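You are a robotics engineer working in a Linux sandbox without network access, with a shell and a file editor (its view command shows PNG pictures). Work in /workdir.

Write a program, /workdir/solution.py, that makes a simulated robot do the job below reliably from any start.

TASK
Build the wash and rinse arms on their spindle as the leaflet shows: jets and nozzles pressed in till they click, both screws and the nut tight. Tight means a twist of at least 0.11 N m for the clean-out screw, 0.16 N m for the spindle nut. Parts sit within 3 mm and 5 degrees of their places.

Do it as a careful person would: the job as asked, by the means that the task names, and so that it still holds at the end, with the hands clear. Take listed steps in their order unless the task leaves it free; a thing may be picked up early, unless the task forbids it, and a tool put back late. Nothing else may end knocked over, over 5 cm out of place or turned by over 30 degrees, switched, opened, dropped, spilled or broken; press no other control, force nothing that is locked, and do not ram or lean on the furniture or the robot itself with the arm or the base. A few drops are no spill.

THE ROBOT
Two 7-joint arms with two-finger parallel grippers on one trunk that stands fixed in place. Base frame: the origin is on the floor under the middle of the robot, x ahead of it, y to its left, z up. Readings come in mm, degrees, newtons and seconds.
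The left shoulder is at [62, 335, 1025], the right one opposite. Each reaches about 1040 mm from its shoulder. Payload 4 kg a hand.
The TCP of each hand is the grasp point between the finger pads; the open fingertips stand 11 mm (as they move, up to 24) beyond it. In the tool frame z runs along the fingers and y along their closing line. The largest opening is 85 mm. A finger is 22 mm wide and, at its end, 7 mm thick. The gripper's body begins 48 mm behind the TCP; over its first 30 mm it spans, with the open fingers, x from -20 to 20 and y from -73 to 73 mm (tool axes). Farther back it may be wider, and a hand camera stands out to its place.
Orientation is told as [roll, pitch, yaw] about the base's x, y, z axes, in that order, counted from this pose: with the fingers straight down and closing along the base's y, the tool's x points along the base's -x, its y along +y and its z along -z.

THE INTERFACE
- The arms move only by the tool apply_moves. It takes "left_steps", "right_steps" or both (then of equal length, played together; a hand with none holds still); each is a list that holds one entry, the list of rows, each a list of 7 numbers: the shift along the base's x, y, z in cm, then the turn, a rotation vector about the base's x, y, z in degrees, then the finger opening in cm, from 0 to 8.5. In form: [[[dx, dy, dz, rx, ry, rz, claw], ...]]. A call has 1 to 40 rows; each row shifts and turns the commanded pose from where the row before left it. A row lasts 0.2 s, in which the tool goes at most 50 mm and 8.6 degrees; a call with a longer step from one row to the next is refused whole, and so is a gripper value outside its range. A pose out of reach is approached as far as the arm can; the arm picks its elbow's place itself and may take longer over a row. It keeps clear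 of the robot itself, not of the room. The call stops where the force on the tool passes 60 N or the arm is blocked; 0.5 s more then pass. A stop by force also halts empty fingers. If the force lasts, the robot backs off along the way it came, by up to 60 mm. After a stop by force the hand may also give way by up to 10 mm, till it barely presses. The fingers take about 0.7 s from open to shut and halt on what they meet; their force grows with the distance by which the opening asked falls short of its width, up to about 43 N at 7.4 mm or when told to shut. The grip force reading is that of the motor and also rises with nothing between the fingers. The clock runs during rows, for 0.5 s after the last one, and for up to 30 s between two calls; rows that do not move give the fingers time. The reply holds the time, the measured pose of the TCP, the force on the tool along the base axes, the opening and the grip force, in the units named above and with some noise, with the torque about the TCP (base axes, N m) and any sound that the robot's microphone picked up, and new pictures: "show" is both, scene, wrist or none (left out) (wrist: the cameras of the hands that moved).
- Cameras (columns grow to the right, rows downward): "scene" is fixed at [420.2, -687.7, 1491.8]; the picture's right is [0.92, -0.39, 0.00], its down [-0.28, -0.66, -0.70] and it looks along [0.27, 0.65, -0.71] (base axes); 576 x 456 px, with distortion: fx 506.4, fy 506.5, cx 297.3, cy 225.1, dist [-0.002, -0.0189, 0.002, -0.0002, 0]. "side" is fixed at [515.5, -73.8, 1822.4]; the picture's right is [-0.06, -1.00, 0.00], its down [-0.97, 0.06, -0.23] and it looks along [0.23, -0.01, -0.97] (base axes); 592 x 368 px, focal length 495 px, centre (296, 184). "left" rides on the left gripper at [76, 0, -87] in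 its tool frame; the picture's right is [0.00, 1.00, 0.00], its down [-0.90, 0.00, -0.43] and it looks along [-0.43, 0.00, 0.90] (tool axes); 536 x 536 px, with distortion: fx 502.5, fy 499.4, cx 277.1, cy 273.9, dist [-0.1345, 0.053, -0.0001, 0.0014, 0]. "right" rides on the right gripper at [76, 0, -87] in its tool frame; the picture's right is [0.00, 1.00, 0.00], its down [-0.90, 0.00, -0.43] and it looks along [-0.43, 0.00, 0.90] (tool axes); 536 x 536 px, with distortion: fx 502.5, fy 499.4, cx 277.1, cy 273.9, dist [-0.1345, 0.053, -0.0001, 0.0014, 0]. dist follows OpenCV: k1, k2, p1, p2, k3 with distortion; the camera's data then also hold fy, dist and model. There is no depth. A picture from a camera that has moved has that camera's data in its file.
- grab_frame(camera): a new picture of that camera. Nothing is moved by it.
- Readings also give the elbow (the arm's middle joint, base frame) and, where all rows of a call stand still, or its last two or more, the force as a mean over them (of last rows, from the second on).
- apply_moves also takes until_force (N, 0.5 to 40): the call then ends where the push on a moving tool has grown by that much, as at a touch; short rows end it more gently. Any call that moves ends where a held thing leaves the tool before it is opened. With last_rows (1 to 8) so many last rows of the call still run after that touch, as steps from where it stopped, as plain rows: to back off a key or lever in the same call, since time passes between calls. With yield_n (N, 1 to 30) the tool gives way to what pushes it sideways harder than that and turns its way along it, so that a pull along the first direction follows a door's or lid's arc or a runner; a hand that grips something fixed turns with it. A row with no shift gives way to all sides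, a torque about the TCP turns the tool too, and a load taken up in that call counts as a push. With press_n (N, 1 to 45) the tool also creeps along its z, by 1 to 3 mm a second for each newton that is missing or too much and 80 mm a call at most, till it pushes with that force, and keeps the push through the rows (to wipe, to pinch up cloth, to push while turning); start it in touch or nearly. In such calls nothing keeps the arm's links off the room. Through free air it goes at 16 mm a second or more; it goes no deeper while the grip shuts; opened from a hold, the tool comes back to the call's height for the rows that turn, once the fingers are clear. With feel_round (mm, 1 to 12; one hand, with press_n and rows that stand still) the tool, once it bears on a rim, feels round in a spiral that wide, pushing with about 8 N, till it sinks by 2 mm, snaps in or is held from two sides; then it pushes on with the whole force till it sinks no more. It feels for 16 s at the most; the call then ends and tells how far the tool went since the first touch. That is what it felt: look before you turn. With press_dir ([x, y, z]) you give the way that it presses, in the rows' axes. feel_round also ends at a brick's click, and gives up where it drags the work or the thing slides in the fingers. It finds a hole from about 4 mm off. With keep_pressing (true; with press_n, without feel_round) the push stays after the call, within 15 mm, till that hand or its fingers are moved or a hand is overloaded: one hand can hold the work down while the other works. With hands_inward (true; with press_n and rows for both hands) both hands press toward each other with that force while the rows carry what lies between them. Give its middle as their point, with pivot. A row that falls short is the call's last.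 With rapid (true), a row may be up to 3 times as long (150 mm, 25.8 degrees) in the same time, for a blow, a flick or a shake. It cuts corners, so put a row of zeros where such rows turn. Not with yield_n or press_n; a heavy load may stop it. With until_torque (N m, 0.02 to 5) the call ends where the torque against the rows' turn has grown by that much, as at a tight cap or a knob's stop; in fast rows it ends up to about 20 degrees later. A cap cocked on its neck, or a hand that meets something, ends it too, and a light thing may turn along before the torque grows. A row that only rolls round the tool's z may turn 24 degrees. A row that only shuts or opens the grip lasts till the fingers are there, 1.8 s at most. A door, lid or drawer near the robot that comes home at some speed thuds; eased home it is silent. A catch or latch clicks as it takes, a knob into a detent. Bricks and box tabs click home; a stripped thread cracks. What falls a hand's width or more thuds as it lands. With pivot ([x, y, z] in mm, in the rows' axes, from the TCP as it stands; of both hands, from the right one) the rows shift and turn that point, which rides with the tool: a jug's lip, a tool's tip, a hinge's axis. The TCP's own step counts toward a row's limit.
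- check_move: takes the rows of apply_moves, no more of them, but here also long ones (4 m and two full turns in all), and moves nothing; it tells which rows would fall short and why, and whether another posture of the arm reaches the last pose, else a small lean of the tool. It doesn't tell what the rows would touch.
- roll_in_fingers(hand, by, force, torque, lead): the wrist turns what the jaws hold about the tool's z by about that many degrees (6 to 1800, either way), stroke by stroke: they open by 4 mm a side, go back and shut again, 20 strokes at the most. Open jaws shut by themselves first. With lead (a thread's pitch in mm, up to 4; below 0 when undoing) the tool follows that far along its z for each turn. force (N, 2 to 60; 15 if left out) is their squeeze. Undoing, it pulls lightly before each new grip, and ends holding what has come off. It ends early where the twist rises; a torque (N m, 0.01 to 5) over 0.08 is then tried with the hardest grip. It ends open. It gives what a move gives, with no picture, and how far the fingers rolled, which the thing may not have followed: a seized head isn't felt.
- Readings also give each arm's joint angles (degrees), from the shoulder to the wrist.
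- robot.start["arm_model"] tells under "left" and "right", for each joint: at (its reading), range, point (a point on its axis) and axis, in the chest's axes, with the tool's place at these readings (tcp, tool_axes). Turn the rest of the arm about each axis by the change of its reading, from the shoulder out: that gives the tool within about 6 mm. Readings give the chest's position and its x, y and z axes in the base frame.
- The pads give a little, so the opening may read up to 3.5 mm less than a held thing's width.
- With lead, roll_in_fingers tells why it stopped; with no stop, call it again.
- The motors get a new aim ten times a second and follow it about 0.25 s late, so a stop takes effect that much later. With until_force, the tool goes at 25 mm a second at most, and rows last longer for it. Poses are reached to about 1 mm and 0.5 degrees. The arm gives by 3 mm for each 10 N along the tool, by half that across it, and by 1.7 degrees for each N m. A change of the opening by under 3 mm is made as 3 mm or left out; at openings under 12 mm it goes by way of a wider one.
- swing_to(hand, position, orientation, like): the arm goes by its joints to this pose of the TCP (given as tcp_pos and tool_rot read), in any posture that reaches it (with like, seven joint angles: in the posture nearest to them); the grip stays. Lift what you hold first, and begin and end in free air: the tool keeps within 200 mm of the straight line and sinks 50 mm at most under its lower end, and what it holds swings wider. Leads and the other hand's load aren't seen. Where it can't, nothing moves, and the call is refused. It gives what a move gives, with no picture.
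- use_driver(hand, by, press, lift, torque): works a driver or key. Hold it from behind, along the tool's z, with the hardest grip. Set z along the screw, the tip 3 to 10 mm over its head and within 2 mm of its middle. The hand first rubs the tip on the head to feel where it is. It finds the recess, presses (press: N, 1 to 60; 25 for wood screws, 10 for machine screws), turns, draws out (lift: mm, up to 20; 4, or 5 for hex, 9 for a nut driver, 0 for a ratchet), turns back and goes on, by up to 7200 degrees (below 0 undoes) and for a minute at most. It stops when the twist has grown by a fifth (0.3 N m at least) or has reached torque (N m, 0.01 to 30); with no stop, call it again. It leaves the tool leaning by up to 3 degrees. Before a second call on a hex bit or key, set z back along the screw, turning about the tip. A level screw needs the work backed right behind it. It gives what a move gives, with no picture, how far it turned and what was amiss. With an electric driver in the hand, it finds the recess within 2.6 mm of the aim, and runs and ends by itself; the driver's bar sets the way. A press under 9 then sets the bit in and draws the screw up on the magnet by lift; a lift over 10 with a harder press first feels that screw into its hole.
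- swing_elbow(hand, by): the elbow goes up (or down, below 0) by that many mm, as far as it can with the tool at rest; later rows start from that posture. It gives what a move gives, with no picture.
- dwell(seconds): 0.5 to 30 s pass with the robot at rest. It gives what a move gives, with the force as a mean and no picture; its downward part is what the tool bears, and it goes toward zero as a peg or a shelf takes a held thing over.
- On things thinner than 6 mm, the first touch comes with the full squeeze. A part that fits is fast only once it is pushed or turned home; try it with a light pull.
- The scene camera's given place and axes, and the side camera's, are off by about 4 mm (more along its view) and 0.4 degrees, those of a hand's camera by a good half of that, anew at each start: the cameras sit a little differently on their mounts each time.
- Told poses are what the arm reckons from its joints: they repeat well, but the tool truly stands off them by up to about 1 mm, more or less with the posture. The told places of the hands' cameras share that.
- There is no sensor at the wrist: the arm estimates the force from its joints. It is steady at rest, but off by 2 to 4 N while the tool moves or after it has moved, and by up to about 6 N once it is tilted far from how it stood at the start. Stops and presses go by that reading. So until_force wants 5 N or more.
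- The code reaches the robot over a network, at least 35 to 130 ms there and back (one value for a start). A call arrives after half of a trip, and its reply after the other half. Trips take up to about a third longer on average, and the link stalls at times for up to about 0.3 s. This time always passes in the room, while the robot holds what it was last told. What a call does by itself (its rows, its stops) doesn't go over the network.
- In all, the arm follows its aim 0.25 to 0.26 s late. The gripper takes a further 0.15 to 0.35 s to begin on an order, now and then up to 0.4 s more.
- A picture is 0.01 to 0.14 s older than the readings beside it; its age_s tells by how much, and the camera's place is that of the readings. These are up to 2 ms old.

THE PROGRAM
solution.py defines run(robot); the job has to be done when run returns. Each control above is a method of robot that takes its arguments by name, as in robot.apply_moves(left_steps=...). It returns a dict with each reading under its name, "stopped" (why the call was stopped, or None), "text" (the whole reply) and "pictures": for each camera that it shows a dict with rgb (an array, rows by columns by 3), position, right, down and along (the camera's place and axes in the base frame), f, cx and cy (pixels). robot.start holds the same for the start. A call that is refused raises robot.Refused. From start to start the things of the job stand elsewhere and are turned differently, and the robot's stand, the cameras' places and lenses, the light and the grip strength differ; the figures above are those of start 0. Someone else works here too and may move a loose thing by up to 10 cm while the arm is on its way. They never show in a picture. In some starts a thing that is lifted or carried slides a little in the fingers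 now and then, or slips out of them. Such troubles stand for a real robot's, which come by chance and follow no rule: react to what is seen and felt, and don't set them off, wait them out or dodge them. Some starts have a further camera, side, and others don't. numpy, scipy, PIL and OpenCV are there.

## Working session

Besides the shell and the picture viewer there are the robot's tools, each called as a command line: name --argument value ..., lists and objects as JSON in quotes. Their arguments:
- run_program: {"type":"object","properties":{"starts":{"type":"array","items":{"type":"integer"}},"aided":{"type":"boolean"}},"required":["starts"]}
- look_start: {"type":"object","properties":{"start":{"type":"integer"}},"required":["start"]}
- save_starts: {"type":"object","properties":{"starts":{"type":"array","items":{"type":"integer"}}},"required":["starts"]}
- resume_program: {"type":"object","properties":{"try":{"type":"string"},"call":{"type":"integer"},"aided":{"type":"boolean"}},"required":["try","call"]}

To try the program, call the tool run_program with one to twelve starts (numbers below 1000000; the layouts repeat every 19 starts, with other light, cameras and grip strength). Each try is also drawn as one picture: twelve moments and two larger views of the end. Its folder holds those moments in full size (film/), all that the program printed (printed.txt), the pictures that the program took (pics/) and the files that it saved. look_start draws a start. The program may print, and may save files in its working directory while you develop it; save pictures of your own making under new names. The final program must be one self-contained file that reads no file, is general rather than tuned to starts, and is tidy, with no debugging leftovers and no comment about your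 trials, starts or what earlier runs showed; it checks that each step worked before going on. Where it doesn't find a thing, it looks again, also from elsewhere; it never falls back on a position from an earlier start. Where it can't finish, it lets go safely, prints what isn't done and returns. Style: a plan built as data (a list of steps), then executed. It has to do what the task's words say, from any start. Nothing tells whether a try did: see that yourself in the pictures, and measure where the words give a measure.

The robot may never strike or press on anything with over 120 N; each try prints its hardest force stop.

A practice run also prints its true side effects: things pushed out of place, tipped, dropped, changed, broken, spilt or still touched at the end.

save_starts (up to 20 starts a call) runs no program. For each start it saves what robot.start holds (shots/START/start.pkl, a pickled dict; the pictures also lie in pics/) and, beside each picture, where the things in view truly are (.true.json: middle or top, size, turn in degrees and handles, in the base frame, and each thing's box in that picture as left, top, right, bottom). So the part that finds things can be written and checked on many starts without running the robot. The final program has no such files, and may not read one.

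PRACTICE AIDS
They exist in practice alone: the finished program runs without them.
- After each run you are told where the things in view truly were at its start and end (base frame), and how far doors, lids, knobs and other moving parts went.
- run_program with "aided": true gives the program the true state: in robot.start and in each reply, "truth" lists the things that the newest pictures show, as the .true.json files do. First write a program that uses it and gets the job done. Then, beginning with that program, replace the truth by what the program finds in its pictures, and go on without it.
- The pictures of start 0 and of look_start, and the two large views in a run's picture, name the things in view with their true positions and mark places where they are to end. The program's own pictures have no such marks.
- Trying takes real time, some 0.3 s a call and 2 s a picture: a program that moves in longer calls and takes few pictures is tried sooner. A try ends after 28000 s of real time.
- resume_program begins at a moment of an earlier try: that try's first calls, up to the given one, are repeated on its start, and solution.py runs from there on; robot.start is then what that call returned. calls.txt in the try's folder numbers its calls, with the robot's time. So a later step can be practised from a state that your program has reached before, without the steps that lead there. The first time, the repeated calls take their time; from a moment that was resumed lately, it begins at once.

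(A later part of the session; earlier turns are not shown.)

View /workdir/v/m.png

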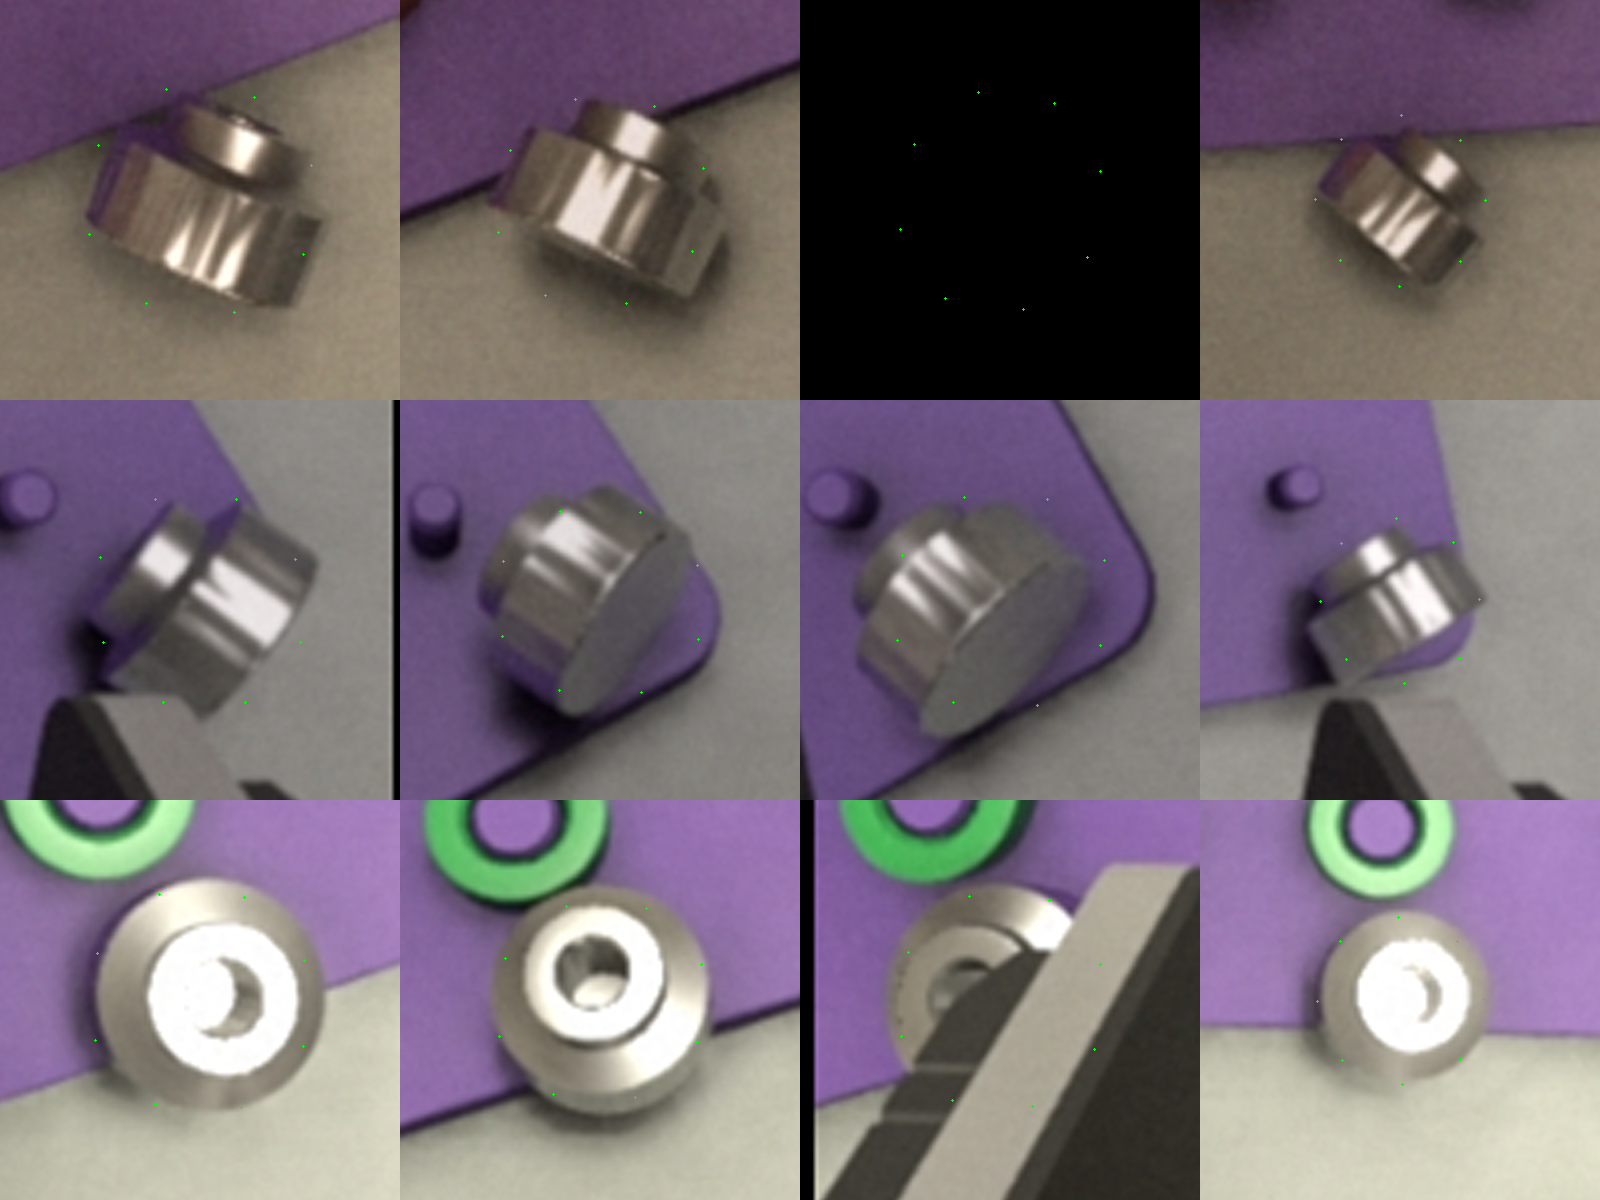

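```bash
cd /workdir && python build.py final && wc -l solution.py && diff solution.py final_052.py && echo same; cat src/motion.py
```

```text
1339 solution.py
same
"""Build the wash and rinse arms on their spindle.

The left hand stacks the rings, the arms and the nut; the right hand fits the screws, jets and nozzles and turns
the arms to where it needs them. Everything is located in the hands' cameras. PLAN, at the end, lists the steps.
Lengths are in mm, angles in degrees, forces in newtons and torques in N m.
"""
import contextlib

import cv2
import numpy as np
from scipy.spatial.transform import Rotation

UP = np.array([0.0, 0.0, 1.0])
FINGERS_DOWN = np.diag([-1.0, 1.0, -1.0])
EASY_POSTURE = [0, 30, 0, 90, 0, 30, 0]
WRIST = 309.5          # from the TCP back to the wrist
SHORTEST_SPAN, LONGEST_SPAN = 280, 720     # from the shoulder to the wrist
CAMERA = np.array([76.0, 0, -87])
ATTEMPTS = 6
CRUISE = 990           # with the TCP this high, hand and load clear the spindle


class Trouble(Exception):
    """A step did not work out, and may be tried again."""


class Moved(Trouble):
    """The stand, or something on it, is not where it was last seen."""


class Lost(Trouble):
    """A loose part is neither in the fingers nor standing ready."""

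    def __init__(self, hand, part, what):
        super().__init__(f'the {part.name} {what}')
        hand.part = None
        if part.outline is None and not hand.astray:
            hand.astray = part


class Failure(Exception):
    """A step did not work out, and another attempt would not help."""


# ---------------------------------------------------------------- geometry

def heading(angle):
    """The level unit vector at this angle (degrees) from the base's x."""
    return np.array([np.cos(np.radians(angle)), np.sin(np.radians(angle)), 0.0])


def unit(vectors):
    return vectors / np.maximum(np.linalg.norm(vectors, axis=-1, keepdims=True), 1e-9)


def grid(xs, ys, zs=(0.0,)):
    return np.stack(np.meshgrid(xs, ys, zs), axis=-1).reshape(-1, 3)


def bearing(vector):
    return float(np.degrees(np.arctan2(vector[1], vector[0])))


def wrap(angle, period=360.0):
    return (angle + period / 2) % period - period / 2


def at_height(point, z):
    return np.array([point[0], point[1], z], float)


def gap(a, b):
    """The level distance of two points."""
    return float(np.hypot(a[0] - b[0], a[1] - b[1]))


def lean(azimuth, tilt):
    """Tool axes with the fingers pointing down and, by tilt, toward azimuth; the camera rides on that side."""
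    sin, cos = np.sin(np.radians(tilt)), np.cos(np.radians(tilt))
    x = heading(azimuth) * cos + UP * sin
    z = heading(azimuth) * sin - UP * cos
    return np.column_stack([x, np.cross(z, x), z])


def finger_end(width):
    """How far the fingertips stand beyond the TCP at this opening."""
    return float(np.interp(width, [0, 15, 24, 30, 44, 60, 72, 85], [24.3, 24.7, 24.5, 24.0, 22.4, 19.1, 15.8, 11.1]))


def toe(rot, width):
    """From the TCP to the lowest place between the fingertips, in the base's axes."""
    return rot @ np.array([-11.0 if rot[2, 0] > 0.05 else 0.0, 0.0, finger_end(width)])


def hand_points(width):
    """Points on a hand that opens to 4 mm a side over this width, up to its wrist, in the tool's axes."""
    end = finger_end(width)
    fingers = [grid([-half, 0, half], np.outer([-1, 1], [width / 2 + 1, width / 2 + 4 + thick]).ravel(), [end - back])
               for back, half, thick in ((0, 10, 7), (1.5, 11, 7), (10, 11, 8), (22, 11, 10), (35, 14, 17), (50, 18, 30))]
    return np.vstack([*fingers, grid([-20, 20], [-60, -30, 0, 30, 60], [-48, -78]), grid([-42, 0, 42], [-42, 0, 42], [-100, -150, -210]),
                      grid([-60, 0, 60], [-60, 0, 60], [-260, -310, -360]), CAMERA + grid([-24, 24], [-24, 0, 24], [-24, 12])])


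def clearance(points, posts):
    """How far each set of points stays clear of posts, which are rows of x, y, top and radius."""
    aside = np.linalg.norm(points[..., None, :2] - posts[:, :2], axis=-1) - posts[:, 3]
    return np.maximum(aside, points[..., None, 2] - posts[:, 2]).min(axis=(-2, -1))


# ---------------------------------------------------------------- the hands

class Hand:
    """One arm: moves through waypoints, keeps track of the commanded pose and of what it holds."""

    def __init__(self, robot, side):
        self.robot, self.side = robot, side
        self.shoulder = np.array(robot.start['chest position']) + [62, 335 if side == 'left' else -335, 0]
        self.clicked = False
        self.part, self.hold = None, np.zeros(3)    # what it holds, and where that part's top is in the tool's axes
        self.read(robot.start)
        self.aim, self.aim_rot = self.pos, self.rot
        self.opening = self.width
        self.camera_shift = np.zeros(3)
        self.origin = self.pos, self.rot            # where it took the last part, and in which pose
        self.others, self.seats = [], []            # where more of that kind stand, and where parts have stood
        self.astray, self.ready = None, None        # a part that got away, and its top's place once it stands again

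    def read(self, reply):
        self.reply = reply
        self.pos = np.array(reply[self.side + '_tcp_pos'], float)
        turn = Rotation.from_euler('xyz', reply[self.side + '_tool_rot'], degrees=True)
        self.rot = turn.as_matrix() @ FINGERS_DOWN
        self.force = np.array(reply[self.side + '_ft_force'], float)
        self.width = reply[self.side + '_grip_width']
        self.stopped = reply.get('stopped')
        self.short = 'out of reach' in reply['text']
        self.listen(reply)
        if self.part and 'left the tool' in (self.stopped or ''):
            self.aim, self.aim_rot = self.pos, self.rot
            raise Lost(self, self.part, 'has slipped out of the fingers')

    def listen(self, reply):
        self.clicked |= any('snap' in line or 'click' in line for line in reply['text'].splitlines() if 'heard' in line)

    def call(self, control, **arguments):
        """Use one of the robot's own routines; it leaves the commanded pose where the tool is."""
        self.read(getattr(self.robot, control)(hand=self.side, **arguments))
        self.aim, self.aim_rot = self.pos, self.rot

    def swing(self, pos, rot):
        angles = Rotation.from_matrix(rot @ FINGERS_DOWN).as_euler('xyz', degrees=True)
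        self.call('swing_to', position=pos.tolist(), orientation=angles.tolist(), like=EASY_POSTURE)

    def steps(self, rows):
        claw = float(np.clip(self.opening, 0, 85)) / 10
        return {self.side + '_steps': [[[*(float(v) / 10 for v in row[:3]), *(float(v) for v in row[3:]), claw] for row in rows]]}

    def play(self, rows, **options):
        self.read(self.robot.apply_moves(**self.steps(rows), **options))

    def get_over(self, pos, rot):
        """Swing to high over a pose. True if the arm can come down to it from there."""
        if not self.reaches(pos, rot):
            return False
        try:
            self.swing(self.within_reach(at_height(pos, CRUISE), rot), rot)
        except self.robot.Refused as refusal:
            log('REFUSED', refusal)  #D
            return False
        text = self.robot.check_move(**self.steps([[*(pos + UP * 60 - self.aim), 0, 0, 0], [0, 0, -60, 0, 0, 0]]))['text']
        log('CHECK', self.reply[self.side + '_joint angles'], text[:300].replace('\n', '|'))  #D
        return 'every row is in reach' in text

    def move(self, *legs, opening=None, **options):
        """Go through legs of (TCP place, tool axes or None, mm a row). True if it came to the end."""
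        if opening is not None:
            self.opening = opening
        rows, pos, rot = [], self.aim, self.aim_rot
        for goal, goal_rot, step in legs:
            goal_rot = rot if goal_rot is None else goal_rot
            shift, turn = goal - pos, Rotation.from_matrix(goal_rot @ rot.T).as_rotvec(degrees=True)
            count = int(max(1, np.ceil(np.linalg.norm(shift) / step), np.ceil(np.linalg.norm(turn) / 8.4)))
            rows += [np.concatenate([shift, turn]) / count] * count
            pos, rot = goal, goal_rot
        rows = rows or [np.zeros(6)]
        while rows:
            batch, rows = rows[:40], rows[40:]
            self.play(batch, **options)
            if self.stopped or self.short:
                self.aim, self.aim_rot = self.pos, self.rot
                return False
        loaded = np.abs(self.force).max() > 7
        if np.linalg.norm(self.pos - pos) > 2.5 and not loaded:     # the arm may still be on its way
            self.play([np.zeros(6)])
        miss = self.pos - pos
        twist = Rotation.from_matrix(self.rot @ rot.T).as_rotvec()
        trust = 0.0 if loaded else 0.3 if np.linalg.norm(miss) < 2.5 else 1.0
        self.aim, self.aim_rot = pos + trust * miss, Rotation.from_rotvec(trust * twist).as_matrix() @ rot
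        return True

    def go(self, *legs, opening=None):
        """The same through free air, where a stop is a trouble."""
        if not self.move(*legs, opening=opening):
            raise Trouble(f'the {self.side} hand did not get through ({self.stopped or "out of reach"})')

    def span(self, pos, rot):
        """The distance from the shoulder to the wrist in this pose."""
        return np.linalg.norm(pos - rot[:, 2] * WRIST - self.shoulder, axis=-1)

    def reaches(self, pos, rot):
        return (self.span(pos, rot) > SHORTEST_SPAN) & (self.span(pos, rot) < LONGEST_SPAN)

    def within_reach(self, pos, rot):
        """This place, shifted toward the shoulder or away from it as far as need be."""
        while not self.reaches(pos, rot):
            pos = pos + 4 * np.sign(500 - self.span(pos, rot)) * heading(bearing(pos - rot[:, 2] * WRIST - self.shoulder))
        return pos

    def travel(self, pos, rot, opening=None, height=CRUISE):
        """Go up, across at a height that clears what is on the way, and down."""
        if opening not in (None, self.opening) and self.aim[2] < 830:
            self.go((at_height(self.aim, 850), None, 25))
        legs = []
        if gap(self.aim, pos) > 60:
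            if self.aim[2] < height:
                legs.append((self.within_reach(at_height(self.aim, height), self.aim_rot), None, 40))
            legs.append((self.within_reach(at_height(pos, max(pos[2], height)), rot), rot, 45))
        self.go(*legs, (pos, rot, 35), opening=opening)

    def rise(self):
        if self.aim[2] < CRUISE - 5:
            self.go((self.aim + UP * min(50, CRUISE - self.aim[2]), None, 25), (self.within_reach(at_height(self.aim, CRUISE), self.aim_rot), None, 35))

    def settle(self, pos, rot, tolerance):
        """Go to a pose and mend what is left of the miss."""
        self.go((pos, rot, 6))
        for _ in range(3):
            if gap(self.pos, pos) <= tolerance:
                break
            self.aim = self.aim + 0.5 * (self.pos - self.aim)
            self.go((pos, rot, 6))

    def look(self):
        """Take a picture, after a still row that brings the hand to rest and gives its pose."""
        self.move()
        reply = self.robot.grab_frame(camera=self.side)
        self.listen(reply)
        return View(reply['pictures'][self.side], self)

    def held_top(self):
        """Where the middle of the held part's top is."""
        return self.pos + self.rot @ self.hold

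    def carrying(self, top, rot=None):
        """The TCP's place that has the held part's top there."""
        return top - (self.aim_rot if rot is None else rot) @ self.hold
```

```bash
cd /workdir && cat src/vision.py
```

```text
# ---------------------------------------------------------------- seeing

# Hue and its spread, least and most saturation, darkest and lightest value (the table's is 1).
TINTS = {'red': (0, 22, 0.4, 1, 0.1, 9), 'brass': (38, 25, 0.22, 1, 0.1, 9), 'green': (135, 40, 0.15, 1, 0.1, 9),
         'blue': (214, 20, 0.18, 1, 0.1, 9), 'black': (0, 180, 0, 0.24, 0, 0.75), 'pale': (0, 180, 0, 0.2, 0.55, 9),
         'purple': (270, 28, 0.18, 1, 0.1, 9)}


def circle(diameter, z=0.0, x=0.0, count=32):
    """Edge marks of a level circle: rows of a point and the direction across the edge."""
    angles = np.linspace(0, 2 * np.pi, count, endpoint=False)
    across = np.column_stack([np.cos(angles), np.sin(angles), 0 * angles])
    return np.hstack([across * diameter / 2 + [x, 0, z], across])


def line(start, end, across, count):
    """Edge marks of a straight edge."""
    return np.hstack([np.linspace(start, end, count), np.tile(across, (count, 1))])


def turned(marks, rot):
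    return np.hstack([marks[:, :3] @ rot.T, marks[:, 3:] @ rot.T])


def spin(angle):
    return Rotation.from_euler('z', angle, degrees=True).as_matrix()


class View:
    """A picture of a hand's camera, with the hand's pose at that moment."""

    def __init__(self, picture, hand):
        self.rgb = picture['rgb'].astype(np.float32)
        self.tcp, self.rot, self.width = hand.pos, hand.rot, hand.width
        self.load = (hand.held_top(), hand.part.diameter / 2) if hand.part else None
        self.eye = np.array(picture['position'], float) + hand.rot @ hand.camera_shift
        self.axes = np.array([picture['right'], picture['down'], picture['along']], float)
        self.lens = np.array([[picture['f'], 0, picture['cx']], [0, picture.get('fy', picture['f']), picture['cy']], [0, 0, 1]])
        self.dist = np.array(picture.get('dist', [0] * 5), float)
        self.tones = np.log(self.rgb + 25)

    def project(self, points):
        local = (points - self.eye).astype(np.float32) @ self.axes.T.astype(np.float32)
        depth = np.maximum(local[..., 2], 1)
        x, y = np.clip(local[..., 0] / depth, -1, 1), np.clip(local[..., 1] / depth, -1, 1)
        k1, k2, p1, p2, k3 = (float(k) for k in self.dist)
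        square = x * x + y * y
        gain = 1 + square * (k1 + square * (k2 + square * k3))
        column = x * gain + 2 * p1 * x * y + p2 * (square + 2 * x * x)
        row = y * gain + 2 * p2 * x * y + p1 * (square + 2 * y * y)
        (fx, _, cx), (_, fy, cy) = self.lens[:2].tolist()
        return column * fx + cx, row * fy + cy

    def on_level(self, pixels, z):
        """Where the rays through these pixels meet the height z."""
        flat = cv2.undistortPoints(np.array(pixels, float).reshape(-1, 1, 2), self.lens, self.dist)[:, 0]
        rays = np.column_stack([flat, np.ones(len(flat))]) @ self.axes
        return self.eye + rays * ((z - self.eye[2]) / rays[:, 2:])

    def sample(self, image, points):
        return cv2.remap(image, *self.project(points), cv2.INTER_LINEAR, borderMode=cv2.BORDER_REPLICATE)

    def in_sight(self, points):
        """Which points lie in the picture, and not behind the fingers or what they hold."""
        column, row = self.project(points)
        seen = (column > 3) & (row > 3) & (column < self.rgb.shape[1] - 4) & (row < self.rgb.shape[0] - 4)
        eye, local = (self.eye - self.tcp) @ self.rot, (points - self.tcp) @ self.rot
        for x in (12.0, 6.0, 0.0, -6.0, -12.0):
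            part = (x - eye[0]) / np.minimum(local[..., 0] - eye[0], -1e-3)
            crossing = eye + part[..., None] * (local - eye)
            behind = finger_end(self.width) + 1 - crossing[..., 2]
            aside = np.abs(crossing[..., 1]) - self.width / 2
            seen &= ~((part < 1.02) & (behind > 0) & (aside > -1.0) & (aside < 9 + behind))
        if self.load:
            top, radius = self.load
            crossing = self.eye + (points - self.eye) * (top[2] - self.eye[2]) / (points[..., 2:] - self.eye[2])
            seen &= (points[..., 2] > top[2] - 8) | (np.linalg.norm(crossing - top, axis=-1) > radius + 1)
        return seen

    def edge_scores(self, marks, places, angle, width):
        """How well the marks, turned by angle and set at each of the places, lie on edges: 0 to 1."""
        marks = turned(marks, spin(angle))
        pixel = np.linalg.norm(places.mean(axis=0) - self.eye) / self.lens[0, 0]
        width = max(width, 0.8 * pixel)
        tones = cv2.GaussianBlur(self.tones, (0, 0), max(0.6, 0.5 * width / pixel))
        scores = []
        for batch in np.array_split(places, len(places) // 4000 + 1):
            points = batch[:, None] + marks[:, :3]
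            step = self.sample(tones, points + width * marks[:, 3:]) - self.sample(tones, points - width * marks[:, 3:])
            contrast = np.sqrt((step ** 2).sum(axis=2))
            scores.append((contrast / (contrast + 0.4)).mean(axis=1))
        return np.concatenate(scores)

    def fit(self, marks, place, angle=0.0, reach=4.0, swing=0.0, rise=0.0, step=0.7, hide=True):
        """Shift and turn the marks till they lie on the picture's edges. Gives the place, the angle and a score."""
        place = np.array(place, float)
        if hide:
            marks = marks[self.in_sight(place + marks[:, :3] @ spin(angle).T)]
        if len(marks) < 12:
            return place, angle, 0.0
        degrees = np.degrees(1 / np.linalg.norm(marks[:, :2], axis=1).max())
        spans = np.array([reach, reach, rise, swing / degrees])
        while True:
            x, y, z, turns = (step * np.arange(-count, count + 1) for count in np.ceil(spans / step))
            places = place + grid(x, y, z)
            angles = angle + turns * degrees
            scores = np.array([self.edge_scores(marks, places, a, step) for a in angles])
            best = np.unravel_index(scores.argmax(), scores.shape)
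            place, angle = places[best[1]], angles[best[0]]
            if step < 0.1:
                return place, float(angle), float(scores.max())
            spans, step = np.minimum(spans, 1.2 * step), step * 0.4

    def tinted(self, tint, points):
        """Which of these points show the named colour."""
        hsv = cv2.cvtColor(self.rgb / 255, cv2.COLOR_RGB2HSV)
        greys = self.rgb[(hsv[..., 1] < 0.2) & (hsv[..., 2] > np.median(hsv[..., 2]) * 0.8)]
        white = np.median(greys, axis=0) if len(greys) > 500 else np.full(3, 190, np.float32)
        hue, saturation, value = cv2.split(cv2.cvtColor(self.rgb / white, cv2.COLOR_RGB2HSV))
        middle, spread, least, most, darkest, lightest = TINTS[tint]
        match = (np.abs(wrap(hue - middle)) <= spread) & (saturation >= least) & (saturation * value <= most * (value + 0.1))
        match = (match & (value >= darkest) & (value <= lightest)).astype(np.float32)
        flat = points.reshape(-1, points.shape[-2], 3)
        samples = [self.sample(match, batch) for batch in np.array_split(flat, len(flat) // 20000 + 1)]
        return np.concatenate(samples).reshape(points.shape[:-1]) > 0.5

    def search(self, part, z, on_mat):
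        """All the upright parts of this kind whose tops are at height z, as (place, angle, score), best first."""
        offsets = np.arange(-230, 231, 1.5)
        places = self.on_level([self.lens[:2, 2]], z)[0] + grid(offsets, offsets)
        places = places[self.in_sight(places)]
        if len(places):
            places = places[self.tinted(part.tint, places[:, None] + part.face).mean(axis=1) >= part.share]
        if len(places) and on_mat:
            border = circle(part.diameter + 18, MAT - z, count=16)[:, :3]
            places = places[self.tinted('purple', places[:, None] + border).mean(axis=1) >= 0.3]
        if not len(places):
            return []
        scores, found = self.edge_scores(part.rims, places, 0, 1.2), []
        for _ in range(12):
            place = places[scores.argmax()]
            if scores.max() < 0.15:
                break
            scores[np.linalg.norm(places - place, axis=1) < 24] = 0
            if part.outline is None:
                found.append(self.fit(part.rims, place, reach=1.5))
            elif len(found) < 4:
                place, angle, _ = self.fit(part.marks, place, reach=1.5, swing=90, step=1.5)
                found.append(self.fit(part.marks, place, angle, reach=1.5, swing=1))
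        return sorted((item for item in found if item[2] >= part.clear), key=lambda item: -item[2])

    def blobs(self, part, known):
        """Places low over the table where something of this part's colour and size shows, apart from the known ones."""
        offsets, z = np.arange(-260, 261, 1.5), TABLE + 6 + part.diameter / 2
        places = (self.on_level([self.lens[:2, 2]], z)[0] + grid(offsets, offsets)).reshape(len(offsets), -1, 3)
        shown = self.tinted(part.tint, places)
        for point, radius in known:
            shown &= np.linalg.norm(places - self.eye - (point - self.eye) * (z - self.eye[2]) / (point[2] - self.eye[2]), axis=-1) > radius
        size = part.diameter / 1.5
        shown = cv2.morphologyEx(shown * 1.0, cv2.MORPH_CLOSE, cv2.getStructuringElement(cv2.MORPH_ELLIPSE, (7, 7)))   # over glints
        strength = cv2.GaussianBlur(shown, (0, 0), 0.3 * size) - cv2.GaussianBlur(shown, (0, 0), size)
        peaks = (strength == cv2.dilate(strength, np.ones((int(1.5 * size),) * 2))) & (strength > part.blob) & self.in_sight(places)
        return [place for place in places[peaks] if self.fit(circle(part.diameter), place, reach=part.diameter / 5, step=1.0)[2] > 0.2]

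    def foreground(self):
        """How surely each pixel shows something other than the ground round it or a shadow on that: 0 to 1."""
        ground = cv2.medianBlur(self.rgb.astype(np.uint8), 91).astype(np.float32) + 1
        shade = np.clip(self.rgb.sum(axis=2, keepdims=True) / ground.sum(axis=2, keepdims=True), 0.55, 1.1)
        change = cv2.GaussianBlur(self.tones - np.log(ground * shade + 25), (0, 0), 0.7)
        return np.clip(np.linalg.norm(change, axis=2) / 0.2 - 0.6, 0, 1)


def locate(views, part, place):
    """Fit a round part, lying any way, to several pictures. Gives the middle of its head, its axis and an edge score."""
    masks = [view.foreground() for view in views]
    size = part.diameter / 16

    def best(axis, places, width):
        edges = cover = 0
        for view, mask in zip(views, masks):
            toward = unit(view.eye - place)
            edges = edges + view.edge_scores(part.sketch(axis, toward), places, 0, width)
            cover = cover + (view.sample(mask, places[:, None] + part.shadow(axis, toward)) - 0.6).sum(axis=1) / 60
        scores = edges + cover * part.contrast
        return scores.max(), places[scores.argmax()], axis, edges[scores.argmax()] / len(views)

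    def refine(found):
        for step in (1.0, 0.6, 0.35, 0.2):
            _, middle, axis, _ = found
            side = unit(np.cross(axis, [0.1, 0.01, 1]))
            places = middle + grid(*[step * size * np.arange(-2, 3)] * 3)
            found = max((best(unit(axis + 0.16 * step * (a * side + b * np.cross(axis, side))), places, 0.8 * step * size)
                         for a in (-1, 0, 1) for b in (-1, 0, 1)), key=lambda item: item[0])
        return found

    axes = [lean(turn, tilt)[:, 2] for tilt in np.arange(0, 91 if part.two_sided else 181, 22.5)
            for turn in np.linspace(0, 360, int(16 * np.sin(np.radians(tilt))) + 1, endpoint=False)]
    shifts = grid(*[np.arange(-3, 4) * 1.7 * size] * 2, np.arange(0, 19, 3.0))
    rough = sorted((best(axis, at_height(place, TABLE + part.depth(axis)) + shifts, 1.2 * size) for axis in axes), key=lambda item: -item[0])
    starts = []
    for found in rough:
        if all(found[2] @ start[2] < 0.8 for start in starts):
            starts.append(found)
    return max(map(refine, starts[:3]), key=lambda item: item[0])[1:]


def pad_marks(width):
    """The outlines of both finger pads, in the tool's axes."""
    end, marks = finger_end(width), []
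    for side in (-1, 1):
        face, back = side * width / 2, side * (width / 2 + 1.4)
        marks += [line([-7, face, end], [7, face, end], [0, 1, 0], 14),
                  line([-10.7, face, end - 4], [-10.7, face, end - 16], [0, 1, 0], 10),
                  line([11, back, end - 4], [11, back, end - 30], [0, 1, 0], 14),
                  line([9.6, face, end - 1.4], [9.6, back, end - 1.4], [0.7, 0, 0.7], 6)]
    return np.vstack(marks)
```

```bash
cd /workdir && cat src/parts.py
```

```text
# ---------------------------------------------------------------- the kit

def bar_marks(length, width, z, hub, holes):
    """Edge marks of an arm's bar along x, with its holes given as (radius, diameter)."""
    marks = []
    for end in (-1, 1):
        marks += [line([end * (hub / 2 + 6), side * width / 2, z], [end * (length / 2 - 3), side * width / 2, z], [0, 1, 0], 16)
                  for side in (-1, 1)]
        marks += [line([end * length / 2, -width / 3, z], [end * length / 2, width / 3, z], [1, 0, 0], 4)]
        marks += [circle(diameter, z, end * radius, 8) for radius, diameter in holes]
    return np.vstack(marks)


def plate_marks(length, width, z):
    marks = []
    for side in (-1, 1):
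        marks += [line([16 - length / 2, side * width / 2, z], [length / 2 - 16, side * width / 2, z], [0, 1, 0], 30),
                  line([side * length / 2, 16 - width / 2, z], [side * length / 2, width / 2 - 16, z], [1, 0, 0], 22)]
    return np.vstack(marks)


class Part:
    """One kind of part. Depths count down from its top.

    top: the height of its top where it lies ready; seated: the same once it is fitted.
    rims: (diameter, depth) of the round edges that show from above; face: diameters at which its tint shows,
    on at least this share of the points; clear: the least score of a find.
    grip: how deep the fingers take it; tilt: how far the hand leans meanwhile.
    profile: (depth, diameter) at the corners of its side; bore: the same for its hole's mouth.
    An axis points from the top to the foot, and such places count from the middle of the head.
    """

    def __init__(self, name, tint, diameter, height, top, seated, rims, face, grip=0.0, tilt=35,
                 share=0.6, clear=0.33, outline=None, profile=None, bore=(0, 0), **more):
        self.name, self.tint, self.diameter, self.height, self.top, self.seated = name, tint, diameter, height, top, seated
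        self.rims = np.vstack([circle(size, -depth) for size, depth in rims])
        self.face = np.vstack([circle(size, count=10)[:, :3] for size in face])
        self.grip, self.tilt, self.share, self.clear, self.outline = grip, tilt, share, clear, outline
        self.marks = self.rims if outline is None else np.vstack([self.rims, outline])
        self.profile, self.bore = np.array(profile or [(0, diameter), (height, diameter)], float), bore
        self.middle = self.profile[self.profile[:, 1] == diameter, 0].mean()
        self.two_sided = profile is None and bore[0] == 0
        self.blob = 0.15 if self.two_sided else 0.3
        self.contrast = {'brass': 1.0, 'black': 0.1, 'pale': 0.1}.get(tint, 0.4)
        self.__dict__.update(more)

    def depth(self, axis):
        """How far its lowest point lies under the middle of its head."""
        return float(np.max((self.middle - self.profile[:, 0]) * axis[2] + self.profile[:, 1] / 2 * np.hypot(*axis[:2])))

    def contains(self, axis, points):
        along = points @ axis
        radius = np.linalg.norm(points - along[..., None] * axis, axis=-1)
        inside = radius < np.interp(along + self.middle, self.profile[:, 0], self.profile[:, 1] / 2, 0, 0) - 0.05
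        return inside & (radius > self.two_sided * self.bore[1] / 2)

    def sketch(self, axis, toward):
        """Marks on the edges that show to an eye in that direction."""
        side = unit(np.cross(axis, toward + 1e-4))
        points, tangents = [], []
        for depth, diameter in [*self.profile, self.bore]:
            angles = np.linspace(0, 2 * np.pi, int(30 * diameter / self.diameter), endpoint=False)[:, None]
            outward = np.cos(angles) * side + np.sin(angles) * np.cross(axis, side)
            points.append(axis * (depth - self.middle) + outward * diameter / 2)
            tangents.append(np.cross(axis, outward))
        depths = np.arange(1, self.height, self.diameter / 12)[:, None]
        for way in (-0.5, 0.5):
            points.append(axis * (depths - self.middle) + way * side * np.interp(depths, *self.profile.T))
            tangents.append(axis + 0 * depths)
        points, tangents = np.vstack(points), np.vstack(tangents)
        hidden = self.contains(axis, points[:, None] + np.outer([0.5, 1.5, 3, 5, 8, 12, 17], toward)).any(axis=1)
        return np.hstack([points, unit(np.cross(tangents, toward))])[~hidden]

    def shadow(self, axis, toward):
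        """Points that fill its outline for an eye in that direction."""
        steps = np.arange(-12, 13) * self.diameter / 10
        side = unit(np.cross(toward, [0, 1, 0]))
        points = grid(steps, steps) @ np.array([side, np.cross(toward, side), toward])
        return points[self.contains(axis, points[:, None] + np.outer(steps, toward)).any(axis=1)]


TABLE, MAT = 740, 748
SPINDLE_TIP = 900
TIP_MARKS = np.vstack([circle(8), circle(9.8, -1), circle(13.4, -16), circle(16, -17)])

STAND = Part('spindle stand', 'pale', 52, 46, 786, 786, [(52, 0), (64, 30)], [100], clear=0.27,
             outline=plate_marks(178, 128, -36))
THRUST_WASHER = Part('thrust washer', 'red', 42, 9, 757, 795, [(41.8, 0), (19, 0)], [30], grip=7.5, bore=(0, 19))
BUSH = Part('bearing bush', 'brass', 24, 34, 782, 829, [(23.6, 0.5), (17.6, 1)], [21], grip=20, share=0.3, bore=(0, 17.6))
SPACER = Part('arm spacer', 'black', 28, 22, 770, 851, [(27.8, 0), (18.8, 0)], [23.5], grip=16, bore=(0, 18.8))
TOP_WASHER = Part('top washer', 'green', 30, 8, 756, 883, [(29.6, 0), (19, 0)], [24.5], grip=6.5, bore=(0, 19))
NUT = Part('spindle nut', 'pale', 34, 24, 772, 908, [(32, 0)], [8, 18, 28], grip=15, share=0.9, bore=(24, 11),
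           pitch=1.5, thread=9)
WASH_ARM = Part('wash arm', 'pale', 44, 33, 781, 828, [(43.8, 0), (27.4, 0)], [36], grip=13, skew=25, bar=823, breadth=30, dip=0.065,
                outline=bar_marks(280, 30, -5, 44, [(44, 11), (72, 11), (100, 11), (126, 16)]))
RINSE_ARM = Part('rinse arm', 'pale', 32, 24, 772, 875, [(31.6, 0), (16.6, 1.5)], [26], grip=16, skew=15, bar=872, breadth=18, dip=0.015,
                 outline=bar_marks(250, 18, -3, 32, [(58, 8), (112, 8)]))
SCREW = Part('clean-out screw', 'black', 26, 33, 781, 843, [(24, 0), (26, 1.5)], [8, 18], grip=14, tilt=15, share=0.9, clear=0.2,
             profile=[(0, 24), (1.5, 26), (24, 26), (24, 14), (32, 14), (33, 12)],
             arm=WASH_ARM, free=7, hole=np.vstack([circle(16.5), circle(14.5, -1)]), pitch=2.0)
JET = Part('wash jet', 'blue', 16, 21, 769, 834, [(3.2, 0), (12, 0), (16, 2)], [8, 13], grip=9.5, tilt=25, clear=0.27,
           profile=[(0, 12), (2, 16), (13, 16), (13, 9), (19.5, 9), (21, 6.5)], bore=(0, 3.2),
           arm=WASH_ARM, free=9, hole=np.vstack([circle(11.5), circle(9.5, -1)]))
NOZZLE = Part('rinse nozzle', 'brass', 14, 20, 768, 884, [(3.2, 0), (10, 0), (13.8, 3)], [7, 12], grip=10.5, tilt=20, share=0.15,
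              profile=[(0, 10), (2.5, 14), (14, 14), (14, 6), (19, 6), (20, 4.5)], bore=(0, 3.2),
              arm=RINSE_ARM, free=2, hole=np.vstack([circle(8.5), circle(7.3, -0.6)]))

KITS = {'left': (THRUST_WASHER, BUSH, WASH_ARM, SPACER, RINSE_ARM, TOP_WASHER, NUT), 'right': (SCREW, JET, NOZZLE)}


# ---------------------------------------------------------------- standing a part up

def at_rest(part, middle, axis, floor):
    """A measured pose, made exact if it shows the part standing or lying on the floor."""
    exact = lean(bearing(axis), 90 * round(np.degrees(np.arccos(-axis[2])) / 90))[:, 2]
    if axis @ exact > 0.98 and abs(middle[2] - part.depth(exact) - floor) < 3.5:
        middle, axis = at_height(middle, floor + part.depth(exact)), exact
    return middle, -axis if part.two_sided and axis @ [-0.1, 0, 1] > 0 else axis


def regrips(hand, part, middle, axis, floor, posts):
    """The ways to take a part across its head and set it down upright or, failing that, on its side.

    Each is (cost, TCP place, tool axes, the hand's tilt at setting down, the part's tilt then).
    """
    end, points, found = finger_end(part.diameter), hand_points(part.diameter), []
    holds = grid(np.arange(-9, 9.1, 0.5), [0], end - np.arange(-2, 7.1, 0.5))
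    head = np.linspace(-1, 1, 9) * (part.middle - part.profile[part.profile[:, 1] == part.diameter, 0].min())
    posts = posts[(np.linalg.norm(posts[:, :2] - middle[:2], axis=1) < 4 * (posts[:, 2] - TABLE)) | (posts[:, 2] > 800)]

    def above(rot, height):
        """For which holds the hand stays off a floor this far under the middle of the head."""
        return height + (points @ rot[2]).min() - holds @ rot[2] > 0.6

    for azimuth, tilt in grid(bearing(axis) + np.arange(0, 360, 15), np.arange(5, 65, 5))[:, :2]:
        z = lean(azimuth, tilt)[:, 2]
        across = unit(np.cross(axis, z) + 1e-3 * heading(azimuth + 90))
        for y in (across, -across) if abs(across[2]) < 0.3 else ():
            rot = np.column_stack([np.cross(y, z), y, z])
            places, slant = middle - holds @ rot.T, np.degrees(np.arctan2(axis @ rot[:, 0], axis @ z))
            touch = holds[:, None] + np.outer(head, axis @ rot)
            bite = np.clip(np.minimum(11 - np.abs(touch[..., 0]), end - touch[..., 2]), 0, 6).mean(axis=1)
            fine = (bite > 1.2) & (rot[2, 0] > -0.66) & above(rot, middle[2] - floor) & hand.reaches(places, rot)
            for goal in (0, 90, -90, 115, -115):
                after = wrap(goal - slant)
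                picks = np.flatnonzero(fine & above(lean(0, after), part.depth(lean(0, goal)[:, 2])))
                if len(picks) and -40 <= after <= 62:
                    picks = picks[np.argsort(-bite[picks])][::len(picks) // 16 + 1]
                    costs = (2 * np.maximum(3 - clearance(places[picks, None] + points @ rot.T, posts), 0) + 8 / bite[picks]
                             + 15 * abs(y[2]) + abs(goal) / 9 + max(-after, 0) / 20 + (1 - rot[0, 0]) / 2)
                    found.append((costs.min(), places[picks[costs.argmin()]], rot, after, goal))
    return found
```

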